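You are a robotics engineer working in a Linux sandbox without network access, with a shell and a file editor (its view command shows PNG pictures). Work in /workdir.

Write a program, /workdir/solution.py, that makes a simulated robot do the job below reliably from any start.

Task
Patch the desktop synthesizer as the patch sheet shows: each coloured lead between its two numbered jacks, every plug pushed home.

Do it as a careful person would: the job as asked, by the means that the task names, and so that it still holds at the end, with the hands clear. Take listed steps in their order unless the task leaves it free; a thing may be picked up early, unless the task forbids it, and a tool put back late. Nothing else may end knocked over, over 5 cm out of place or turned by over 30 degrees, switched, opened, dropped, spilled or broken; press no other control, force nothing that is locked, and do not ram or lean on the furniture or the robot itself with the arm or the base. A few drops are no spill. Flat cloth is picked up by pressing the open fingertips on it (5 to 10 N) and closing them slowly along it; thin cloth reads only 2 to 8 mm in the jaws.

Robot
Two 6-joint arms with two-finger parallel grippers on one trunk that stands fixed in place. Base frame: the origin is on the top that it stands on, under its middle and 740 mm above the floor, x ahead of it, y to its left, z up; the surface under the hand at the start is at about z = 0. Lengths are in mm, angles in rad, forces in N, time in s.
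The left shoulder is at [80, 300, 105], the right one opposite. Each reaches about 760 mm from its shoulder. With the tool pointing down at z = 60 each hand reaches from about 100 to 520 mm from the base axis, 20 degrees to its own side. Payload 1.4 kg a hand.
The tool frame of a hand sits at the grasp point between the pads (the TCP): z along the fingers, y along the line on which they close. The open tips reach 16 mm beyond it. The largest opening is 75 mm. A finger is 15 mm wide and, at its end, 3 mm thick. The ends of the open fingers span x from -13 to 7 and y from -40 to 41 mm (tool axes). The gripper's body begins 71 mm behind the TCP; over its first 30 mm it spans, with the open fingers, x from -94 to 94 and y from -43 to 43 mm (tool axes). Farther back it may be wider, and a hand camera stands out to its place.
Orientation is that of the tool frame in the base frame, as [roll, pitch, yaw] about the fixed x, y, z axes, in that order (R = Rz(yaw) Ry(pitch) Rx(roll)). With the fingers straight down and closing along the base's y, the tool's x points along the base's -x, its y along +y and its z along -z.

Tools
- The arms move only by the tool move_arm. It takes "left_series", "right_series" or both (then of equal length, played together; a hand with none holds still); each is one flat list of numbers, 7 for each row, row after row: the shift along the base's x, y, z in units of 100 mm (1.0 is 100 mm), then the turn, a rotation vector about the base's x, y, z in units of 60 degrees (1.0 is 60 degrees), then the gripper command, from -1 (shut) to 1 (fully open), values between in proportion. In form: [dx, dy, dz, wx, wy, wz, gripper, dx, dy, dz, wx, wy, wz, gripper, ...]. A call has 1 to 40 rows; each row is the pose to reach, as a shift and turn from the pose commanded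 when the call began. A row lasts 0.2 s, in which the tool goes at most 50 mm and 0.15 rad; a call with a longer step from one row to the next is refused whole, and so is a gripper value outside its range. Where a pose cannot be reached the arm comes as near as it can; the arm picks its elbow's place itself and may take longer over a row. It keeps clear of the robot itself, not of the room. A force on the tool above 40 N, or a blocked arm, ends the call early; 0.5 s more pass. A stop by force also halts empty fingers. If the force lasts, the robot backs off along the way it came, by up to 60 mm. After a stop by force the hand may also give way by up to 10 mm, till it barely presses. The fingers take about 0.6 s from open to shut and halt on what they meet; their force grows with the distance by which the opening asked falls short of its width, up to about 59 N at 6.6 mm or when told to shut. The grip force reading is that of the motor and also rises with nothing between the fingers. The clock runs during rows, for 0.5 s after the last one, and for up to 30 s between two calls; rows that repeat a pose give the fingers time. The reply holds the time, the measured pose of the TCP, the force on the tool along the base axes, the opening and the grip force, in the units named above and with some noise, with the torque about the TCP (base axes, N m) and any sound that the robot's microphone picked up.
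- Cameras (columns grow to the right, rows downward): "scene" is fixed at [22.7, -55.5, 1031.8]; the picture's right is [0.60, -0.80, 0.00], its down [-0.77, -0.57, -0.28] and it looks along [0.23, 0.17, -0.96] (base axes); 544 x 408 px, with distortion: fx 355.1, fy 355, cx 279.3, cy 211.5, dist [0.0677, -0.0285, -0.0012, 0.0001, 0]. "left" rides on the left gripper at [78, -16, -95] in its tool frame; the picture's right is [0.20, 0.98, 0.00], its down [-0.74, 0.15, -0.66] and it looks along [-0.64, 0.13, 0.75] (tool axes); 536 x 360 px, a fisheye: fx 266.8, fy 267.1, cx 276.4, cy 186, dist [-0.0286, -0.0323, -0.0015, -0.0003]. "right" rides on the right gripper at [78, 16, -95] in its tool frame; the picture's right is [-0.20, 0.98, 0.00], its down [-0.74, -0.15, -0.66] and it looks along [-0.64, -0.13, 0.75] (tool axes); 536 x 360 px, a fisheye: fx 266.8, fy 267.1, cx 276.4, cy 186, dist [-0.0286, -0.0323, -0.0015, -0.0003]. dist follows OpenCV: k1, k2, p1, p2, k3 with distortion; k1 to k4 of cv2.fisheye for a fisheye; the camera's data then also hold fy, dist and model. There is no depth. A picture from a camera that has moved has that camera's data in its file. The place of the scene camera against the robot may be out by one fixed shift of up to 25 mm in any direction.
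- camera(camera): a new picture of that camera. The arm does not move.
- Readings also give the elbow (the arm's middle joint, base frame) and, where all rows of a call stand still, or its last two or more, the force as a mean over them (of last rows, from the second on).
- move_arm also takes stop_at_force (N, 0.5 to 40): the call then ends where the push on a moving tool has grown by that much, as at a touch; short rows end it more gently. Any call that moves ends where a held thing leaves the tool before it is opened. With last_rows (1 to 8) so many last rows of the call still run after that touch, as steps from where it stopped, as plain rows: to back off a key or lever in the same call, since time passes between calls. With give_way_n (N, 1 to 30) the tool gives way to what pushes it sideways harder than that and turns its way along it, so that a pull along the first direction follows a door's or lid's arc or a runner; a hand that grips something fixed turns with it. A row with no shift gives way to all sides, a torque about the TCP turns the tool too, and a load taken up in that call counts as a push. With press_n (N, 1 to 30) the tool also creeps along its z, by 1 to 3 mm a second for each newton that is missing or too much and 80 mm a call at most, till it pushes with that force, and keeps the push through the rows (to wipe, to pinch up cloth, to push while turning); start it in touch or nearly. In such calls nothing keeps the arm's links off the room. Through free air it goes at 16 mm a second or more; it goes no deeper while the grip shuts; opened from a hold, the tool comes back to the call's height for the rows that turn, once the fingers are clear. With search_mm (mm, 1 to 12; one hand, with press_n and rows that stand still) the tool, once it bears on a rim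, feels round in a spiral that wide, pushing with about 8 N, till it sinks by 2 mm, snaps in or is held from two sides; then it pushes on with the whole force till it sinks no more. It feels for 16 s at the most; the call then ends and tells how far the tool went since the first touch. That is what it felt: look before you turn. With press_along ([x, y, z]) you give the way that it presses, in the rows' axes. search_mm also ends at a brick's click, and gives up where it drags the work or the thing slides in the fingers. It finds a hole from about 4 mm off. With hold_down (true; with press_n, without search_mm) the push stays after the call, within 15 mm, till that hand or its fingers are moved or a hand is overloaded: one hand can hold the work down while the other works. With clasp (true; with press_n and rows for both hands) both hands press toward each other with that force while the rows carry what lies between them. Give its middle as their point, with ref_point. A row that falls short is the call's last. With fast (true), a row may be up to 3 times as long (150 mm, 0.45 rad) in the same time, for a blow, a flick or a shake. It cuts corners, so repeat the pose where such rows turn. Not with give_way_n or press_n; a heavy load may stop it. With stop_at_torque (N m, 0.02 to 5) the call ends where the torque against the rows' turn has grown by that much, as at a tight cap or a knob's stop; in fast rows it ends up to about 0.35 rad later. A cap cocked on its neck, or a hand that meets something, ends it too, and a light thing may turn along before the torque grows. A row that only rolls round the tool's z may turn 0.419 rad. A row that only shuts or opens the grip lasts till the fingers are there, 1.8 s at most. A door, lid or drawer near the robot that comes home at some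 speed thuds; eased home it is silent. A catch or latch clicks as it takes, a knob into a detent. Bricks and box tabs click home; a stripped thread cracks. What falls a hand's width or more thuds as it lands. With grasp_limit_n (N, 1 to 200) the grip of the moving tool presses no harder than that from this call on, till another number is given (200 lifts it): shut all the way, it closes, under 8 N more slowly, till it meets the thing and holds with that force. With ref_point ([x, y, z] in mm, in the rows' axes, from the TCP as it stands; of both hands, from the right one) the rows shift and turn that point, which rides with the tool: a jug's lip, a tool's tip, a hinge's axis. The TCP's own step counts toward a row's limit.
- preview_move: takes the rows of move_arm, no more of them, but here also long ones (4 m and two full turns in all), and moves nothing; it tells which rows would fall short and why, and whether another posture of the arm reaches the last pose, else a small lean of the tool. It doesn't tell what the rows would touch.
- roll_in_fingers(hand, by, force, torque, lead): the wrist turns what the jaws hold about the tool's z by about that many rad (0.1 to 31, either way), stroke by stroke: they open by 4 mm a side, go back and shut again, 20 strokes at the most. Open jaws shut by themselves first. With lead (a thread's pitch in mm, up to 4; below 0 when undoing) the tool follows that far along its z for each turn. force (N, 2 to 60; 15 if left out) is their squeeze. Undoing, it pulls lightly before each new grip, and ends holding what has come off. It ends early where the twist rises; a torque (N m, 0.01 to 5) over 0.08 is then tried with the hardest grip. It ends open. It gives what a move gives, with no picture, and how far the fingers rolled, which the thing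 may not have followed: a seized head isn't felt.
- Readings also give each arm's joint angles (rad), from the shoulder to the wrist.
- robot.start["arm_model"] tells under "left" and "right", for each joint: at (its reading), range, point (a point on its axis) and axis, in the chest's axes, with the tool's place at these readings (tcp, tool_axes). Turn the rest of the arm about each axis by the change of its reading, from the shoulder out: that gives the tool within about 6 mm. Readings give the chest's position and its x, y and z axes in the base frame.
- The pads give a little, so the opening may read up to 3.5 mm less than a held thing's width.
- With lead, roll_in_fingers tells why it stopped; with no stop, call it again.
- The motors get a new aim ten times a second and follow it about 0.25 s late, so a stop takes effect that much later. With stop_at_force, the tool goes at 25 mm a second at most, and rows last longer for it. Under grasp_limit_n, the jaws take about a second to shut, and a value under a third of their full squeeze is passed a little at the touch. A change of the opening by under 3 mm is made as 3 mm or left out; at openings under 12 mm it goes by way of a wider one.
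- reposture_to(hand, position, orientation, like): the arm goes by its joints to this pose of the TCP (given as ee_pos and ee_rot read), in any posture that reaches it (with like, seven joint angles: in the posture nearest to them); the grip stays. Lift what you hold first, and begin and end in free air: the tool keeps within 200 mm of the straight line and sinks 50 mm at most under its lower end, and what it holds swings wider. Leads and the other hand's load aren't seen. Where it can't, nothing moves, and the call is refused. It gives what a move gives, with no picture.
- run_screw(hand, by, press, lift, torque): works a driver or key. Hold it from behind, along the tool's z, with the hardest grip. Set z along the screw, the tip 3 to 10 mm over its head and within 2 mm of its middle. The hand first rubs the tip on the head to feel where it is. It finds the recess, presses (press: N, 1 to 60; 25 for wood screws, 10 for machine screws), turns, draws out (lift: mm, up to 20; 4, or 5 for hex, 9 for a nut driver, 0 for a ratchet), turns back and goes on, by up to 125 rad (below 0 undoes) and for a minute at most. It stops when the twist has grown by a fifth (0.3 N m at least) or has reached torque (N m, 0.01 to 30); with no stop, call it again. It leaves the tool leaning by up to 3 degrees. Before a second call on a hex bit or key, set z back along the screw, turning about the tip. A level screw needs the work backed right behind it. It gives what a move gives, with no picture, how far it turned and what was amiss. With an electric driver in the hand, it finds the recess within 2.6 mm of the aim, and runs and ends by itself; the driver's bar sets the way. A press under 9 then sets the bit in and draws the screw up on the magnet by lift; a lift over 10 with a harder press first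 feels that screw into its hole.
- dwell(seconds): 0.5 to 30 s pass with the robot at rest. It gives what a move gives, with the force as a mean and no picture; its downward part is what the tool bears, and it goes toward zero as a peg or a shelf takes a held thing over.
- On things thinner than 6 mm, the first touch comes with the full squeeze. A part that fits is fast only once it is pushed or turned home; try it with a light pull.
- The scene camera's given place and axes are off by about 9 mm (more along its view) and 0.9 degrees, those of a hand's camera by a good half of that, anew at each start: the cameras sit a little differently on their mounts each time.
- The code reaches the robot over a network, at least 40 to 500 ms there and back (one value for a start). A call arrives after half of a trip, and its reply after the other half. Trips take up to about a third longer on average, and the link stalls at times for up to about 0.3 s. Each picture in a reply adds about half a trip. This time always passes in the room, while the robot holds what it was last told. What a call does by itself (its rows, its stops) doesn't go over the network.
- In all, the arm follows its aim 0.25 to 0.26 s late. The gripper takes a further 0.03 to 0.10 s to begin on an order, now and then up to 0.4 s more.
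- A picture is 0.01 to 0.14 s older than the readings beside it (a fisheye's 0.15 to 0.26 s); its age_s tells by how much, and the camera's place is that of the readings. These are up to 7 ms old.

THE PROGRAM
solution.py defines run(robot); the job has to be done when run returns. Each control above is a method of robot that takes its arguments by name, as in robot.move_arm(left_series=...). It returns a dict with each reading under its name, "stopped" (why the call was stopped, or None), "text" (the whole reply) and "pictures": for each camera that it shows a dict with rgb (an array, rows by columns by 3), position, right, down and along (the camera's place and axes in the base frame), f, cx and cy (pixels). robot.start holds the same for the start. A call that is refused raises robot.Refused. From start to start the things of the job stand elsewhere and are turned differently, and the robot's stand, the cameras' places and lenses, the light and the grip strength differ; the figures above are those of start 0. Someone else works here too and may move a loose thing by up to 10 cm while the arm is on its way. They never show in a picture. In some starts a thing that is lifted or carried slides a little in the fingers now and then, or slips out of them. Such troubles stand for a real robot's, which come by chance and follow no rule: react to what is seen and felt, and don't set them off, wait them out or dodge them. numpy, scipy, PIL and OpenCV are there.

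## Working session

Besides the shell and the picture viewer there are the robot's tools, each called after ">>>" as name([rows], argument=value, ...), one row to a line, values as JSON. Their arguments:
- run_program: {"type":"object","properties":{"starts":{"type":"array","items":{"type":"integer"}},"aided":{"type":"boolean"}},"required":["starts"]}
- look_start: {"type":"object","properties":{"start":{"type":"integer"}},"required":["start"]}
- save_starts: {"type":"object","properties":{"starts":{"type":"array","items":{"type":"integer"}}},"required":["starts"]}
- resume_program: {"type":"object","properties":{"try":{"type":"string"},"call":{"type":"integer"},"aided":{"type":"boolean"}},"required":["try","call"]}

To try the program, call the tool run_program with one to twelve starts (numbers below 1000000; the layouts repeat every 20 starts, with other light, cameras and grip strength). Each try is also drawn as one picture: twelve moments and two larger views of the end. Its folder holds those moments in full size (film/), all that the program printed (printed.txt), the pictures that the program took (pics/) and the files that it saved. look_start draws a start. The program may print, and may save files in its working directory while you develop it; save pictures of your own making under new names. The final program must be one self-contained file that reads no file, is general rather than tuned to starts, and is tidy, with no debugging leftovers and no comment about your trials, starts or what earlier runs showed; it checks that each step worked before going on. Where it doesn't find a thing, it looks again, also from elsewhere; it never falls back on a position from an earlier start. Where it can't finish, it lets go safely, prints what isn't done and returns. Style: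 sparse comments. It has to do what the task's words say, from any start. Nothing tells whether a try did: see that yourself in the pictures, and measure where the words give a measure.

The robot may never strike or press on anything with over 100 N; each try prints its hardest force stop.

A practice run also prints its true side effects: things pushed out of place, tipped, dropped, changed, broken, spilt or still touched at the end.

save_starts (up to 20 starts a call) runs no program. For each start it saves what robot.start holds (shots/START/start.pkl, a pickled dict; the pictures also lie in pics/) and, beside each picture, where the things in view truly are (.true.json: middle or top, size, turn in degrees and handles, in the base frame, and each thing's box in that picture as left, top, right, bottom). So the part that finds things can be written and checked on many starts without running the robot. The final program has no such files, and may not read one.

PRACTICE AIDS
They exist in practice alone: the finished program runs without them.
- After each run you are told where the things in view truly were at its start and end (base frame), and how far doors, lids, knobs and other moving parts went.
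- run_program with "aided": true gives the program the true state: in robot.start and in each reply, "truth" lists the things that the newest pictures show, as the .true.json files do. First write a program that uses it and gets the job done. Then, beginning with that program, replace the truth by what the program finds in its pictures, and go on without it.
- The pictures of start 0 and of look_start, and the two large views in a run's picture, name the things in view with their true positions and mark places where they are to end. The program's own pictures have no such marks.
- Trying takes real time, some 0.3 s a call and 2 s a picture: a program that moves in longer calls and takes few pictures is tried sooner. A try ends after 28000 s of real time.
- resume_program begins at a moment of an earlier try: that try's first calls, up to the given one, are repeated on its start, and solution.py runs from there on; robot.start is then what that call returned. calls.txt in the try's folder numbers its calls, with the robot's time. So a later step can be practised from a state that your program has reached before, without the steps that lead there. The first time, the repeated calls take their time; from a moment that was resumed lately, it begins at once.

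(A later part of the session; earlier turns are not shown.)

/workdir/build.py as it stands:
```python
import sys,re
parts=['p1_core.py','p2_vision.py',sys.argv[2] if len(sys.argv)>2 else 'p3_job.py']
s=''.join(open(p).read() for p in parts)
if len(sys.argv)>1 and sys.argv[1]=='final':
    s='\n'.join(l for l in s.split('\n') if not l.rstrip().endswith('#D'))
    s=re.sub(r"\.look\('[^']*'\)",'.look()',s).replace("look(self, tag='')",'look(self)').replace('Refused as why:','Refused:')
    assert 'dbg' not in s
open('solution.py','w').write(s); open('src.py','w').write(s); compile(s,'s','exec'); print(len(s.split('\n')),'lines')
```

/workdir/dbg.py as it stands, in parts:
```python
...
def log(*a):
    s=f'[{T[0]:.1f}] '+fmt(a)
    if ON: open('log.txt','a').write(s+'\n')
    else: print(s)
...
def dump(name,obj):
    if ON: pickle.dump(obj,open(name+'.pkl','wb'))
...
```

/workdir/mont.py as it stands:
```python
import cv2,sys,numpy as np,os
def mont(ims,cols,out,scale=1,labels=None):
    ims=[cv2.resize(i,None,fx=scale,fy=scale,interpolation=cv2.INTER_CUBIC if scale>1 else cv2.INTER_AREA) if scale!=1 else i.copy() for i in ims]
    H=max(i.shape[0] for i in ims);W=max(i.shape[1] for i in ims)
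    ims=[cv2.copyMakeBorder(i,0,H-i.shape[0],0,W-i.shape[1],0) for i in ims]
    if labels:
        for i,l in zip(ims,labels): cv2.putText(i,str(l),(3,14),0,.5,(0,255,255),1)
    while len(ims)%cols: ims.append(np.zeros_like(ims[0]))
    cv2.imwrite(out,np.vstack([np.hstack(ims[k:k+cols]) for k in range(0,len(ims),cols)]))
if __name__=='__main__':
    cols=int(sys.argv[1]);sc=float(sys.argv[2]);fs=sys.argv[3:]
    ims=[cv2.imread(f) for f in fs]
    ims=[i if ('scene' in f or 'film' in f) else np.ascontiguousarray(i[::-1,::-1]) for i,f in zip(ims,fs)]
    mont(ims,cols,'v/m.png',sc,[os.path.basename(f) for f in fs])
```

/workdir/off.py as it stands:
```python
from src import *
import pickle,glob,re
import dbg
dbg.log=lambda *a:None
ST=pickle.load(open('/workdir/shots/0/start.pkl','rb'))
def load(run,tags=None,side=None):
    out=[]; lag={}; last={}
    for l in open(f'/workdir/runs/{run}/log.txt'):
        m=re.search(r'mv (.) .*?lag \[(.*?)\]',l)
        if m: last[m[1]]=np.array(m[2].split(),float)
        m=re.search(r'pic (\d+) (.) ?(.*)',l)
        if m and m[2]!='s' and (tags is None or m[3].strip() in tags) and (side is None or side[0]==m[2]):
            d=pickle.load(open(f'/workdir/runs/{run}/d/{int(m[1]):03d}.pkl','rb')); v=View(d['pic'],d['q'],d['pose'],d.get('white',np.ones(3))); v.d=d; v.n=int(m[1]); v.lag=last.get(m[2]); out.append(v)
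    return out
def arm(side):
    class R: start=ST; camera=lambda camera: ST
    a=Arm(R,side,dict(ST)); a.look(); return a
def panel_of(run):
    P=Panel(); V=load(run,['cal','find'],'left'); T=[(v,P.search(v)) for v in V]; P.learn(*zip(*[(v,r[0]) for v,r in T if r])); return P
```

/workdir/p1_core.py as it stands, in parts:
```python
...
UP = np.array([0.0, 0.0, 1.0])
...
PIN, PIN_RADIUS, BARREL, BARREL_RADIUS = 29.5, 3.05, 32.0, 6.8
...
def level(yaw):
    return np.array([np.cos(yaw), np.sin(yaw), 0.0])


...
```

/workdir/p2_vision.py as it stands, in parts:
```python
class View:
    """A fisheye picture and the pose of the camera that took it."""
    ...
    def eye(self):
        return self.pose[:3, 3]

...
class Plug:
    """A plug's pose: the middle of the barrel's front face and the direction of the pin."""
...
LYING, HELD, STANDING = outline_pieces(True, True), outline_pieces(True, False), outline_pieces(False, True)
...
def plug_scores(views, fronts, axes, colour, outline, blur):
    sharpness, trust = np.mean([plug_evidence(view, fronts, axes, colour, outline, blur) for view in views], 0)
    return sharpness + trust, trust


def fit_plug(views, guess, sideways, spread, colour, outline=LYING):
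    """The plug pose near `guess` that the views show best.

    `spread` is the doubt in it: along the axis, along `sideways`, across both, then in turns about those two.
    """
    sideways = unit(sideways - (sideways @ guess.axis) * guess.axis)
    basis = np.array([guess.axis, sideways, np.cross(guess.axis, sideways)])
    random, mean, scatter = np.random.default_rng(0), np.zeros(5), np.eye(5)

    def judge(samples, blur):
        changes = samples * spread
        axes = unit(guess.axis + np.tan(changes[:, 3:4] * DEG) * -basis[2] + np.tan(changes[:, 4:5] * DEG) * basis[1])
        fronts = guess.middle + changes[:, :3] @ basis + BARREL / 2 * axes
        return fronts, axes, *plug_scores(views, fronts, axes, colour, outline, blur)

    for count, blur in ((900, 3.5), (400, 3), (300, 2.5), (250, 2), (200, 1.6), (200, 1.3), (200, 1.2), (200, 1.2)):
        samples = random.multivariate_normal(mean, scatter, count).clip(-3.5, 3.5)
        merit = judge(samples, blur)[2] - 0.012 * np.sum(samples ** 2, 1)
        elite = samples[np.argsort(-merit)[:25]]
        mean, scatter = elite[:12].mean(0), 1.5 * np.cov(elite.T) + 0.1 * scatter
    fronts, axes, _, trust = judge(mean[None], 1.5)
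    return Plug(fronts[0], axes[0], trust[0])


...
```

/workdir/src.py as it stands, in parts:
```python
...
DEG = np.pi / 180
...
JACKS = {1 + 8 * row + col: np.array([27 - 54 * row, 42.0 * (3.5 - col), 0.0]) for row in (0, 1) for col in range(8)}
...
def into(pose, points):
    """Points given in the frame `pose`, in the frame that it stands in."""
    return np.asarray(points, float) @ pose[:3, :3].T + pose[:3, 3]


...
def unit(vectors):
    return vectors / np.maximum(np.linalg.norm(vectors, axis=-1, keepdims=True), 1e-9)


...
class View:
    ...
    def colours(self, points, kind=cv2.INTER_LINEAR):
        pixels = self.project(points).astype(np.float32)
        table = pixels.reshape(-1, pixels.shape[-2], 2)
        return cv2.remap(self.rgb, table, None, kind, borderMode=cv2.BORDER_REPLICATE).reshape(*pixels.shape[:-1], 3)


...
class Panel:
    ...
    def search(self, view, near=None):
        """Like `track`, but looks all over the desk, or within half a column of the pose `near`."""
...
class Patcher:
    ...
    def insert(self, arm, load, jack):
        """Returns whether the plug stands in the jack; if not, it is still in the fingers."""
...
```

View /workdir/v/m.png

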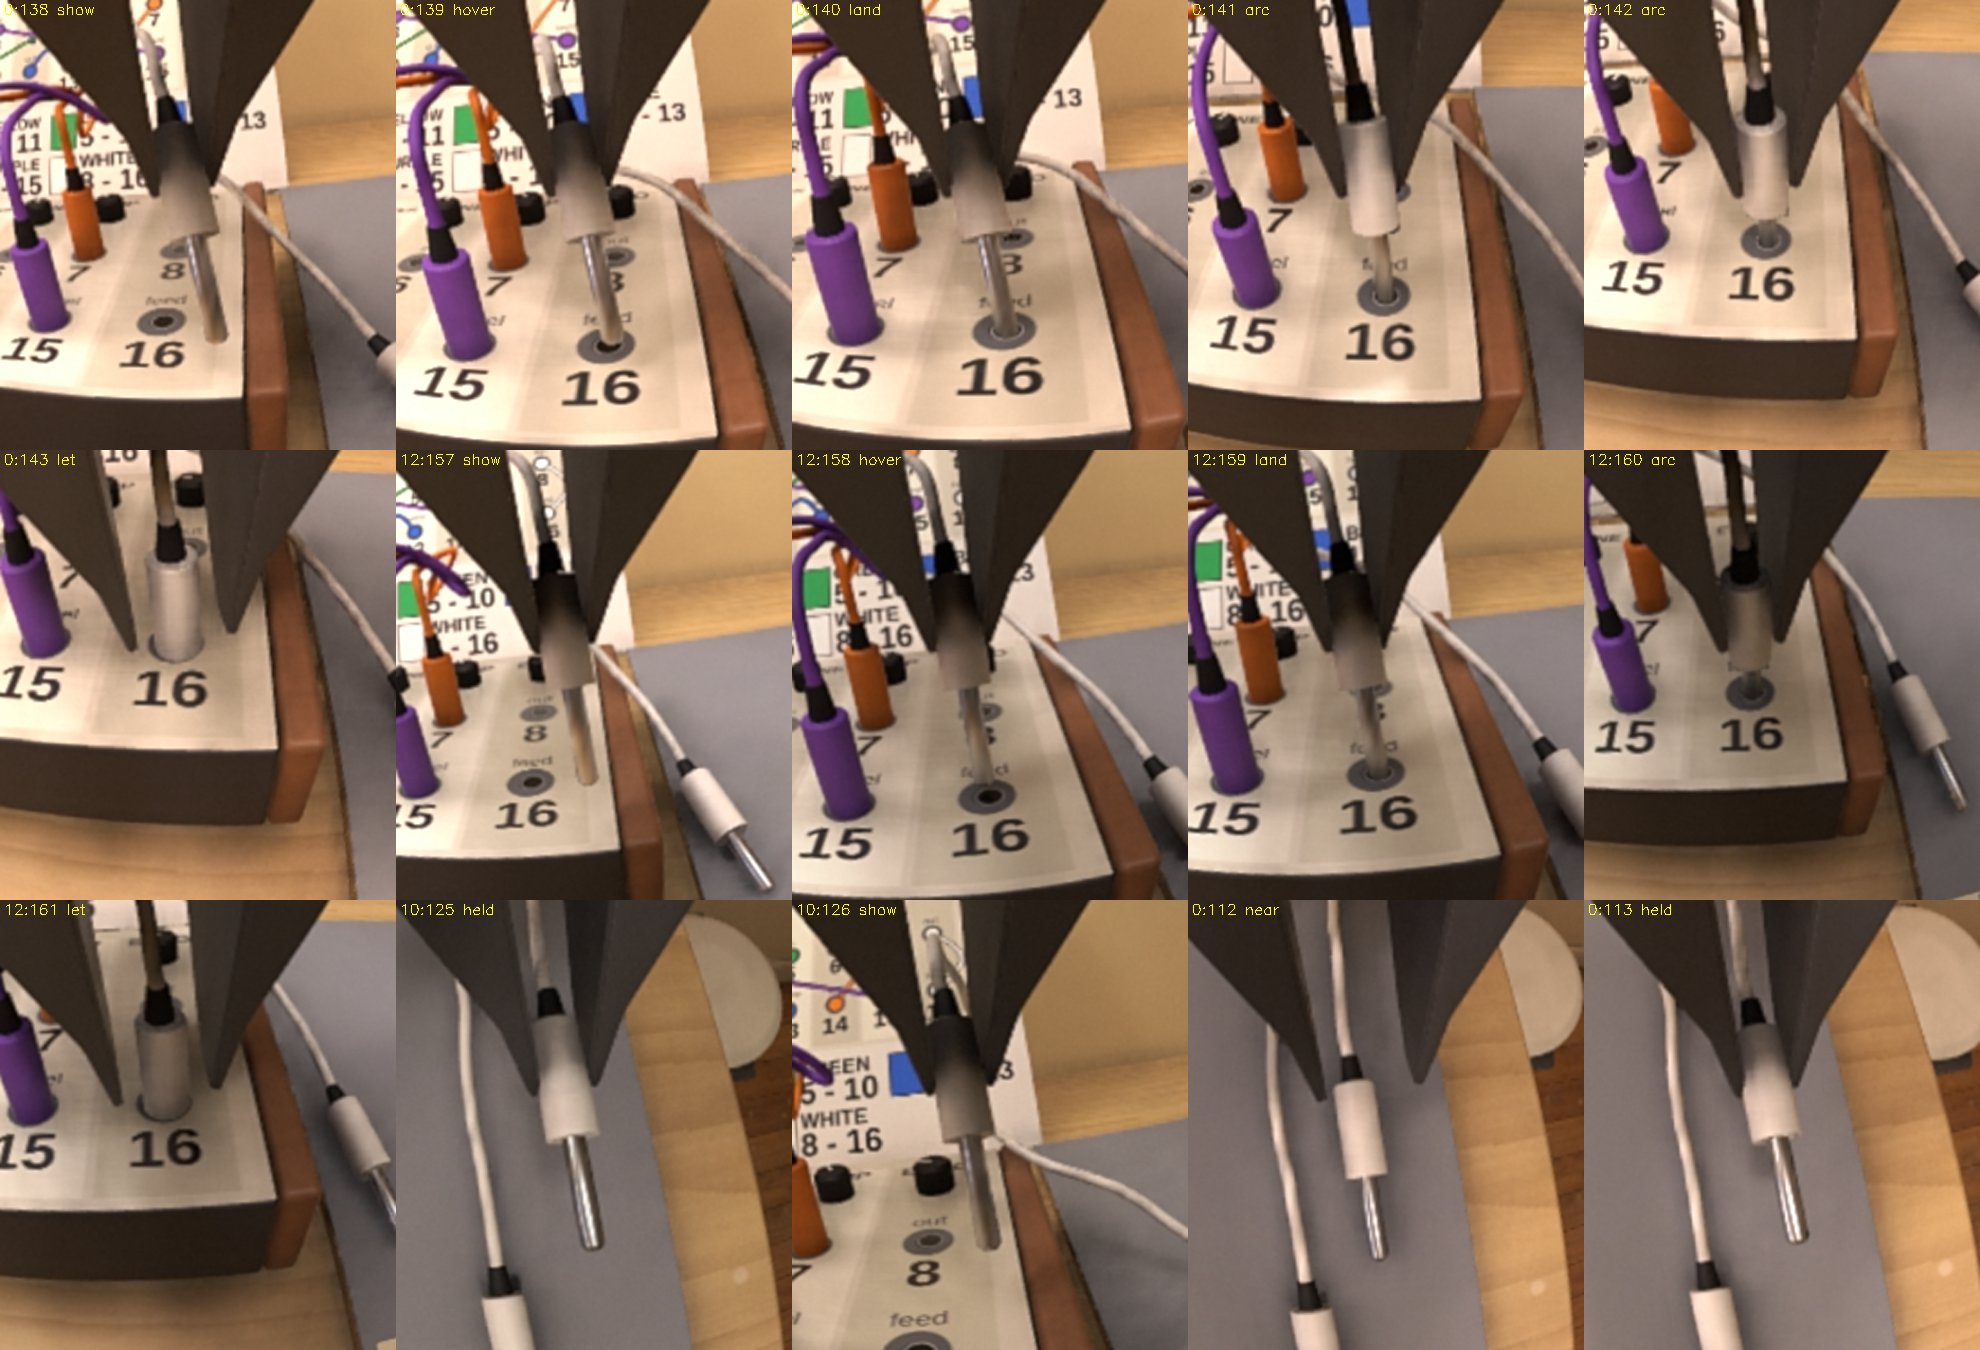

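```bash
cd /workdir && cat > /tmp/d5.py <<'E'
import sys; sys.path.insert(0,'/workdir')
from off import *
R=pickle.load(open('/tmp/arcs.pkl','rb'))
def sleeve(view,panel,jack,colour):
    hs=np.arange(20,90,0.5); hole=into(panel,JACKS[jack]); n=panel[:3,2]
    across=unit(np.cross(n,hole-view.eye)); near=unit(np.cross(across,n)); near*=np.sign(near@(view.eye-hole))
    best=(0,0,0)
    for lean in np.arange(-10,11,1.5)*DEG:
        pts=hole+hs[:,None,None]*(n+lean*across)+np.array([-2,0,2])[:,None]*across+4*near
        b=np.log(view.colours(pts).max(-1).mean(1)+4)
        sc=[np.percentile(b[i-22:i-2],20)-b[i+2:i+10].max() for i in range(22,len(hs)-12)]
        i=int(np.argmax(sc))
        if sc[i]>best[0]: best=(sc[i],hs[22+i]-32,lean/DEG)
    return best
out=[]
for r in R:
    if r['tag']!='arc' and r['col']!='white': continue
    v=r['view']; v.rgb=v.rgb.astype(np.float32)
    s,h,l=sleeve(v,r['panel'],r['jack'],r['col'])
    out.append((r['t']>23,r['z'],r['t'],f"{r['col'][0]}t{r['t']}z{r['z']-56:.0f}:{h:.0f}@{s:.1f}"))
print(' '.join(o[-1] for o in sorted(out)))
E
python /tmp/d5.py; grep -h -A6 "touch" runs/018_start*/log.txt | grep -E "touch|landed" | sed 's/\[[0-9.]*\] *//' | paste - - | awk '$NF>2.6' | sed 's/across.*\]//' | head -40 | tr -s ' ' | cut -c1-100
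```

```text
gt0z12:12@1.8 yt2z13:12@2.0 gt1z18:18@1.7 bt0z19:18@1.9 bt0z19:20@1.9 bt1z19:18@2.0 gt1z19:20@1.8 yt1z19:20@2.1 gt3z19:17@1.4 bt1z20:20@1.9 gt1z20:18@1.2 gt1z20:20@1.7 gt1z20:20@1.7 gt1z20:21@1.5 ot1z20:20@1.7 ot1z20:20@1.9 ot1z20:20@2.0 ot1z20:21@1.7 ot1z20:21@1.8 yt1z20:20@1.8 yt1z20:20@1.9 bt2z20:18@1.4 bt2z20:18@1.7 bt2z20:20@2.1 bt2z20:21@2.1 ot2z20:20@1.9 yt2z20:20@2.0 yt2z20:21@2.1 bt3z20:22@1.9 bt3z20:24@2.0 gt3z20:28@0.8 bt1z21:20@1.8 gt1z21:20@1.9 yt1z21:22@2.1 bt2z21:22@1.9 bt2z21:22@2.1 gt2z21:20@1.8 gt2z21:22@1.7 yt2z21:20@2.3 bt4z21:24@1.9 bt4z21:24@2.1 ot5z22:18@1.9 ot6z22:28@1.9 ot3z23:26@1.7 bt7z23:28@1.9 bt7z23:28@2.0 yt8z23:29@2.2 yt8z23:29@2.3 bt9z23:29@2.2 bt9z23:30@2.0 gt9z23:28@1.7 ot9z23:28@1.9 yt9z23:28@2.0 bt10z23:29@1.8 ot10z23:31@2.0 gt11z23:0@0.7 pt11z23:30@1.5 bt20z23:6@0.8 ot4z24:26@1.9 gt12z24:30@1.1 gt13z24:1@1.3 gt13z24:30@1.0 pt13z24:32@1.6 yt13z24:32@2.1 bt14z24:2@0.9 bt15z24:9@1.0 gt15z24:33@1.2 gt16z24:2@1.1 ot16z24:32@1.0 ot16z24:32@1.5 pt16z24:32@1.1 yt16z24:32@2.3 bt18z24:34@1.9 gt18z24:1@1.1 ot18z24:32@1.8 gt19z24:15@0.9 ot3z25:28@2.1 ot8z25:30@2.1 bt18z28:35@1.6 bt19z28:29@1.5 gt21z28:1@1.7 bt12z29:34@2.5 gt15z29:34@1.0 pt81z-40:22@1.6 pt80z-39:22@1.7 gt57z17:38@0.5 gt96z20:48@0.6 pt24z23:34@0.7 ot38z23:26@1.2 ot81z24:20@0.9 gt84z25:42@0.7 ot25z26:18@0.7 ot27z26:28@1.9 ot25z27:28@2.1 ot46z27:24@2.2 gt74z27:0@0.4 ot83z27:23@1.0
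touch [-0.7 -1.4 5.6] [-3.2 -6.9 1.9]	landed purple 3 [ 0.7 -2.8 6.1] 6.47
touch [-0.2 -1.3 5. ] [-1.2 0.9 3.5]	landed blue 13 [ 1.3 -0.8 5.3] 5.70
touch [-0.5 1.5 1.9] [-2.4 4.3 0.6]	touch [ 1.5 -0.7 -1.4] [-4.5 -0.8 4.3]
landed yellow 9 [ 1.4 0.4 -1.4] 
landed blue 12 [ 0. 0. -1.1] 
landed blue 13 [-1.1 0.6 -3.6] 
landed blue 13 [-9.4 1.1 4.3] 
landed orange 14 [-0.3 -0.2 -2.8] 
landed purple 15 [ 1.7 -0.3 -1.3] 
landed yellow 11 [ 0.5 0.6 -1.1] 
landed blue 13 [ 0.6 -0.2 -1.3] 
landed orange 14 [-0.2 1.1 -1.1] 
landed orange 14 [ 2.1 -0.1 -1.3] 
landed green 10 [-0.4 0.5 -3.1] 
landed green 10 [-1.4 -1.4 -0.7] 
landed green 10 [-0.9 -1.9 -0.9] 
landed green 5 [-2.1 1.7 -1.8] 
landed blue 12 [ 0.2 -0. -1.5] 
landed blue 13 [-2.2 0.5 -0. ] 
landed orange 7 [ 1.8 -0.4 -1. ] 
landed orange 14 [ 0.1 -1.9 -5.1] 
landed orange 14 [-0.1 0.4 -1.9] 
landed orange 14 [2.3 0.6 4.1] 
landed orange 14 [ 1. 0.2 -0.8] 
landed orange 14 [-0.1 0. -0.6] 
landed green 10 [ 0.3 0.2 -1.4] 
landed purple 15 [ 1.7 -0.2 -1.5] 
landed purple 3 [ 0.5 -0.5 6.4] 
landed purple 3 [-0.6 -0.2 -2.4] 
landed purple 3 [-0.7 -0.3 -2.9] 
landed purple 3 [-8.7 -1.1 1.5] 
landed purple 3 [ 0.2 0.3 -0.8] 
landed blue 13 [-0.8 -0.6 -0.4] 
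landed orange 14 [-0.1 -2.2 -9.5] 
landed orange 14 [-1. 0. -0.1] 
landed green 10 [ 1.5 0.7 -1.5] 
touch [-7.2 5.6 2.7] [-5. 2.7 4.7]	landed green 5 [-7.7 4. 3.1] 2.79
touch [-5.1 4.6 2.1] [-3.1 2.3 4.8]	landed green 5 [-5.2 5.4 2.9] 3.88
touch [-7.9 6.1 2.9] [-4.6 4.3 4.1]	landed green 5 [-8.7 4.2 3.7] 3.51
touch [-7.3 4.5 2.4] [-4. 3.4 3.5]	landed green 5 [-7.8 4.9 2.5] 4.40
```

```bash
cd /workdir && cat > /tmp/d6.py <<'E'
import re,glob,numpy as np
for f in sorted(glob.glob('/workdir/runs/018*/log.txt')):
    out=[]
    for l in open(f):
        if m:=re.search(r'touch \[(.*?)\]',l): t=np.array(m[1].split(),float)
        if m:=re.search(r'landed (\S+) (\d+) \[(.*?)\] across \[(.*?)\] (\S+)',l):
            b=np.array(m[3].split(),float); a=np.array(m[4].split(),float)
            if 1.3<float(m[5])<13 and m[2]!='5': out.append(f'{m[2]}:T({t[0]:.0f},{t[1]:.0f},{t[2]:.0f})>({b[0]:.0f},{b[1]:.0f},{b[2]:.0f})x({a[0]:.1f},{a[1]:.1f},{a[2]:.1f})')
    print(f.split('start')[1][:2],' '.join(out))
E
python /tmp/d6.py
cat > /tmp/d7.py <<'E'
import sys; sys.path.insert(0,'/workdir')
from off import *
R=[]
for st in (0,2,3,4,5,8,10,12):
    run=f'018_start{st}'; L=open(f'/workdir/runs/{run}/log.txt').read().split('\n'); pic=None
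    def V(i):
        d=pickle.load(open(f'/workdir/runs/{run}/d/{i:03d}.pkl','rb')); return d
    for l in L:
        if m:=re.search(r'pic (\d+)',l): pic=int(m[1])
        if m:=re.search(r'PICK (\S+) (\d+) \[(.*?)\] (\S+) (\S+)',l): P=m; seek=pic
        if m:=re.search(r'near \[(.*?)\] (\S+) (\S+) (\S+) cross \[(.*?)\] (\S+)',l):
            d=V(pic); mid=np.array(m[1].split(),float); T=[x for x in d['truth'] if x[0]==P[1] and x[2]>20]
            x=min(T,key=lambda x:np.linalg.norm(np.array(x[1])-mid)) if T else None
            if x is not None and np.linalg.norm(np.array(x[1])-mid)>40: x=None
            if P[2] in ('13','14','5','3','11','8','16') or st==0: R.append(dict(st=st,col=P[1],jack=P[2],pic=pic,seek=seek,mid=mid,hd=float(m[2]),dip=float(m[3]),true=x))
pickle.dump(R,open('/tmp/nears.pkl','wb')); print(len(R))
E
python /tmp/d7.py
```

```text
0/ 3:T(-1,-1,6)>(1,-3,6)x(3.2,-2.5,4.5) 3:T(1,-1,-3)>(-0,0,-2)x(-1.0,0.2,-1.5)
10 13:T(-0,-1,5)>(1,-1,5)x(2.6,-1.1,4.4)
12 13:T(2,-1,8)>(1,-1,8)x(3.7,-1.3,6.4) 13:T(2,2,-1)>(-0,0,-2)x(-1.1,0.5,-1.8) 13:T(1,2,-2)>(-1,1,-4)x(-1.9,0.6,-3.1) 14:T(-2,1,-3)>(-0,-0,-3)x(-1.3,-0.2,-2.2) 3:T(0,1,6)>(2,-0,7)x(3.7,0.1,5.9)
2/ 14:T(2,1,12)>(3,1,12)x(6.1,1.7,10.8) 10:T(-1,1,-2)>(-0,0,-3)x(-1.8,0.4,-1.6) 10:T(1,1,2)>(-1,-1,-1)x(-1.1,-1.4,-1.0) 10:T(1,-1,-0)>(-1,-2,-1)x(-0.9,-1.9,-0.9) 10:T(2,-0,2)>(3,-0,1)x(2.1,-0.1,2.1)
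3/ 14:T(-0,-0,-2)>(0,-1,-2)x(-1.1,-1.3,-1.2) 14:T(1,-0,-3)>(0,0,-3)x(-1.2,0.0,-1.3) 14:T(-0,-1,-4)>(0,-2,-5)x(-2.2,-2.0,-3.6) 14:T(1,1,1)>(-0,0,-2)x(-0.9,0.3,-1.4) 14:T(1,1,4)>(2,1,4)x(2.2,0.6,4.1) 3:T(0,0,6)>(0,-0,6)x(3.2,-0.3,4.5) 3:T(-0,-0,-2)>(-1,-0,-2)x(-1.4,-0.2,-1.9) 3:T(-1,1,-1)>(-1,-0,-3)x(-1.6,-0.4,-2.2) 3:T(-9,-1,1)>(-9,-1,2)x(-2.4,-0.6,-3.2) 3:T(1,1,7)>(2,-2,7)x(4.0,-1.4,5.6)
4/ 14:T(0,-1,-4)>(-0,-2,-10)x(-4.8,-2.2,-5.2)
5/ 13:T(1,1,4)>(2,-0,6)x(3.0,-0.5,5.2) 3:T(2,0,7)>(4,-2,6)x(3.7,-2.5,6.7) 3:T(2,0,-2)>(2,0,-3)x(-0.9,-0.1,-1.7) 3:T(0,2,-1)>(1,0,-4)x(-1.4,0.0,-2.5) 3:T(2,-3,5)>(4,-5,6)x(2.9,-4.6,6.5) 3:T(2,1,3)>(3,-0,3)x(1.9,-0.1,3.5)
8/ 13:T(-0,-0,4)>(-3,2,4)x(0.7,1.4,0.8) 7:T(-1,-0,1)>(1,-2,1)x(1.1,-1.6,1.2) 14:T(-3,-2,-4)>(-6,-6,-9)x(-6.8,-6.1,-9.2) 14:T(-1,1,-1)>(-0,2,-1)x(-0.6,1.5,-0.6) 14:T(-1,1,-2)>(-0,1,-1)x(-0.6,1.3,-0.7) 15:T(-0,-2,-5)>(-2,-3,-5)x(-3.1,-3.6,-3.6) 3:T(2,3,4)>(-1,0,4)x(1.2,0.5,0.8) 3:T(3,4,0)>(0,6,1)x(0.5,6.3,0.6)
78
```

```bash
cd /workdir && cp p3_job.py old_p3_018.py && cp p2_vision.py old_p2_018.py && cp p1_core.py old_p1_018.py && python - <<'E'
s=open('p2_vision.py').read()
s=s.replace('''def fit_plug(views, guess, sideways, spread, colour, outline=LYING):
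    """The plug pose near `guess` that the views show best.

    `spread` is the doubt in it: along the axis, along `sideways`, across both, then in turns about those two.
    """''','''def fit_plug(views, guess, sideways, spread, colour, outline=LYING, floor=None):
    """The plug pose near `guess` that the views show best, resting on the height `floor` if that is given.

    `spread` is the doubt in it: along the axis, along `sideways`, across both, then in turns about those two.
    """''')
s=s.replace('''        fronts = guess.middle + changes[:, :3] @ basis + BARREL / 2 * axes
        return fronts, axes, *plug_scores(views, fronts, axes, colour, outline, blur)
''','''        middles = guess.middle + changes[:, :3] @ basis
        if floor is not None:
            middles = rested(views[0].eye, middles, axes, floor + changes[:, 2] / 3)
        fronts = middles + BARREL / 2 * axes
        return fronts, axes, *plug_scores(views, fronts, axes, colour, outline, blur)
''')
s=s.replace('''def fit_plug(views''','''def rested(eye, middles, axes, floor):
    """The middles of barrels, moved along their lines of sight till the plugs rest on the height `floor`."""
    on_tip = PIN_RADIUS - (BARREL / 2 + PIN - PIN_RADIUS) * axes[:, 2]
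    heights = floor + np.maximum(on_tip, BARREL_RADIUS + BARREL / 2 * np.abs(axes[:, 2]))
    return eye + (middles - eye) * ((heights - eye[2]) / (middles[:, 2] - eye[2]))[:, None]


def fit_plug(views''')
open('p2_vision.py','w').write(s)
E
python build.py dev; cat > /tmp/d8.py <<'E'
import sys; sys.path.insert(0,'/workdir')
from off import *
R=pickle.load(open('/tmp/nears.pkl','rb')); out=[]; E=[]
for r in R:
    d=pickle.load(open(f"/workdir/runs/018_start{r['st']}/d/{r['pic']:03d}.pkl",'rb')); v=View(d['pic'],d['q'],d['pose'],d['white'])
    floor=8 if r['mid'][2]<45 else 50
    res=[]
    for dip0 in (0,14,30):
        ax=-level(r['hd']*DEG)*np.cos(dip0*DEG)-UP*np.sin(dip0*DEG)
        p=fit_plug([v],Plug(r['mid']+16*ax,ax),np.cross(UP,ax),np.array([3,3,4,7,4]),r['col'],floor=floor)
        res.append((plug_scores([v],p.front[None],p.axis[None],r['col'],LYING,1.3)[0][0],-np.arcsin(p.axis[2])/DEG,p.score))
    t=90-r['true'][2] if r['true'] else None
    b=max(res)
    out.append(f"{r['col'][0]}{r['jack']} T{t} old{r['dip']:.0f}: "+'/'.join(f'{x[1]:.0f}' for x in res)+f"={b[1]:.0f}@{b[2]:.2f}")
    if t is not None and t<25: E.append([x[1]-t for x in res]+[b[1]-t,r['dip']-t])
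print('; '.join(out)); E=np.array(E); print(E.mean(0).round(1),E.std(0).round(1),np.abs(E).max(0).round())
E
time python /tmp/d8.py
```

```text
1352 lines
b12 T0 old0: 5/8/12=12@1.00; b13 T20 old12: 13/18/23=18@0.97; o7 T0 old-1: 5/8/9=5@0.96; o14 T13 old13: 10/11/19=11@0.89; g10 T0 old0: 6/9/15=15@1.00; g5 T3 old5: 4/10/18=18@1.00; p15 TNone old6: 6/7/17=7@0.93; p3 TNone old4: 5/13/15=13@0.85; y9 T0 old2: 5/7/10=5@1.00; y11 T0 old4: 7/8/10=8@0.98; w8 TNone old1: 6/7/8=6@0.95; w8 TNone old18: 3/9/10=10@0.98; w8 TNone old24: -2/5/15=5@0.98; w8 TNone old20: 2/7/8=8@0.94; w16 TNone old17: 1/6/10=1@0.93; r1 T0 old0: 2/8/12=2@1.00; r1 T8 old7: 9/12/16=12@0.94; b13 T19 old9: 18/20/23=23@0.95; o14 T13 old38: 11/11/12=12@0.91; o14 T40 old26: 24/28/28=28@0.82; o14 T40 old16: 24/25/26=26@0.94; g5 T7 old20: 9/11/17=11@0.96; g5 T2 old7: 6/10/13=10@1.00; g5 T0 old14: 8/13/16=13@0.99; g5 T0 old3: 3/6/10=3@1.00; b13 T16 old12: 11/17/20=11@0.97; o14 T11 old24: 10/11/13=13@0.93; o14 T57 old46: -2/0/25=-2@0.70; o14 T35 old33: 24/27/28=28@0.94; g5 T5 old2: 1/6/13=6@1.00; g5 T8 old10: 8/10/20=8@1.00; g5 T0 old6: 3/5/7=5@1.00; g5 T0 old29: 2/5/17=5@1.00; p3 TNone old4: 4/11/17=4@0.84; p3 T0 old3: 2/10/12=2@0.94; y11 T0 old0: -2/-0/6=6@1.00; b13 T15 old39: 15/16/17=17@0.89; b13 T1 old9: 6/8/10=8@1.00; o14 T13 old33: 11/12/16=12@0.82; o14 T33 old32: 21/21/22=22@0.92; g5 T3 old0: 7/9/12=9@1.00; g5 T0 old0: 1/12/15=12@1.00; g5 T3 old2: 2/5/16=2@0.95; g5 T0 old0: 2/4/9=4@1.00; p3 TNone old0: 1/7/11=7@0.77; b13 T21 old11: 14/18/23=18@0.89; o14 T13 old12: 7/9/19=7@0.88; g5 T8 old32: -5/11/12=12@0.99; g5 T8 old6: 6/10/12=10@0.99; g5 T0 old-1: 4/6/11=4@1.00; g5 T0 old-1: 6/10/13=10@1.00; p3 TNone old3: 9/12/15=15@0.92; p3 TNone old-11: -12/-10/6=-12@0.89; b13 T17 old10: 12/15/18=15@0.85; o14 T14 old34: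 11/11/12=12@0.79; g5 T5 old0: 2/7/13=2@0.98; g5 T0 old1: -2/10/15=-2@0.99; g5 T11 old8: 8/10/14=10@1.00; g5 T0 old0: 2/4/14=2@1.00; p3 TNone old0: -1/3/13=-1@0.87; p3 TNone old1: 6/8/12=8@0.94; b13 T17 old8: 8/10/22=8@0.97; o14 T17 old12: 10/14/24=24@0.81; g5 T4 old2: 2/9/13=9@1.00; p3 TNone old29: 3/11/13=13@0.84; y11 T6 old6: 7/9/12=9@1.00; w8 TNone old0: -2/5/10=-2@1.00; w8 TNone old2: -2/6/11=-2@0.98; b13 T17 old7: 10/18/23=23@0.95; o14 T13 old25: 9/10/11=11@0.89; g5 T5 old0: 1/10/12=10@0.90; p3 TNone old5: 9/11/13=9@0.88; y11 T0 old0: -3/1/11=-3@0.86; w8 TNone old0: 5/7/10=7@1.00; w8 TNone old20: 4/7/9=9@0.99; w8 TNone old19: 5/8/11=8@1.00; w8 TNone old5: 4/7/11=4@1.00; w16 TNone old2: -3/7/11=-3@0.92
[-0.5  3.3  8.   3.1  2.7] [4.4 4.5 4.8 5.1 9.4] [13. 13. 17. 15. 29.]
real	0m15.046s
user	0m15.099s
sys	0m0.105s
```

```bash
cd /workdir && python pk.py 018 6 1.5 nomark crop=160,100,380,350 0:73,74,81,82,85,87 12:89,90,93,95 5:108,109; sed -n '/pic 80 /,/pic 88 /p' runs/018_start0/log.txt | grep -E "PICK|near|down|shut|held slant|stance|landed" | cut -c1-150
```

```text
[408.2] PICK purple 3 [ -54.1 -269.1  -31.9] 50 3
[412.3]    pic 81 r near
[412.3]    near [ 251.6 -211.5   18.8] 51 4 0.84 cross [ 250.7 -212.5   24.2] 0.31
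[416.6]    down True [ 1.6  0.9 -1.9]
[418.2]    shut [-1.2  1.5  0. ] 12.60
[419.8]    held slant 68.74 side 0.86 reach 22.18 grip [-1.   0.2 11.3] trust 1.00
[419.8] stance [16.  40.7 22. ] 2.75
[424.8]    held slant 69.08 side 1.16 reach 22.40 grip [-1.   0.1 11.4] trust 1.00
[427.6]    held slant 69.04 side 1.31 reach 22.46 grip [-0.8  0.2 10.9] trust 1.00
[438.3] landed purple 3 [ 0.7 -2.8  6.1] across [ 3.2 -2.5  4.5] 6.47
[440.7]    held slant 69.36 side 1.25 reach 21.97 grip [-1.2  0.2 11.9] trust 0.98
[451.2] landed purple 3 [-0.4  0.3 -1.9] across [-1.   0.2 -1.5] 1.42
```

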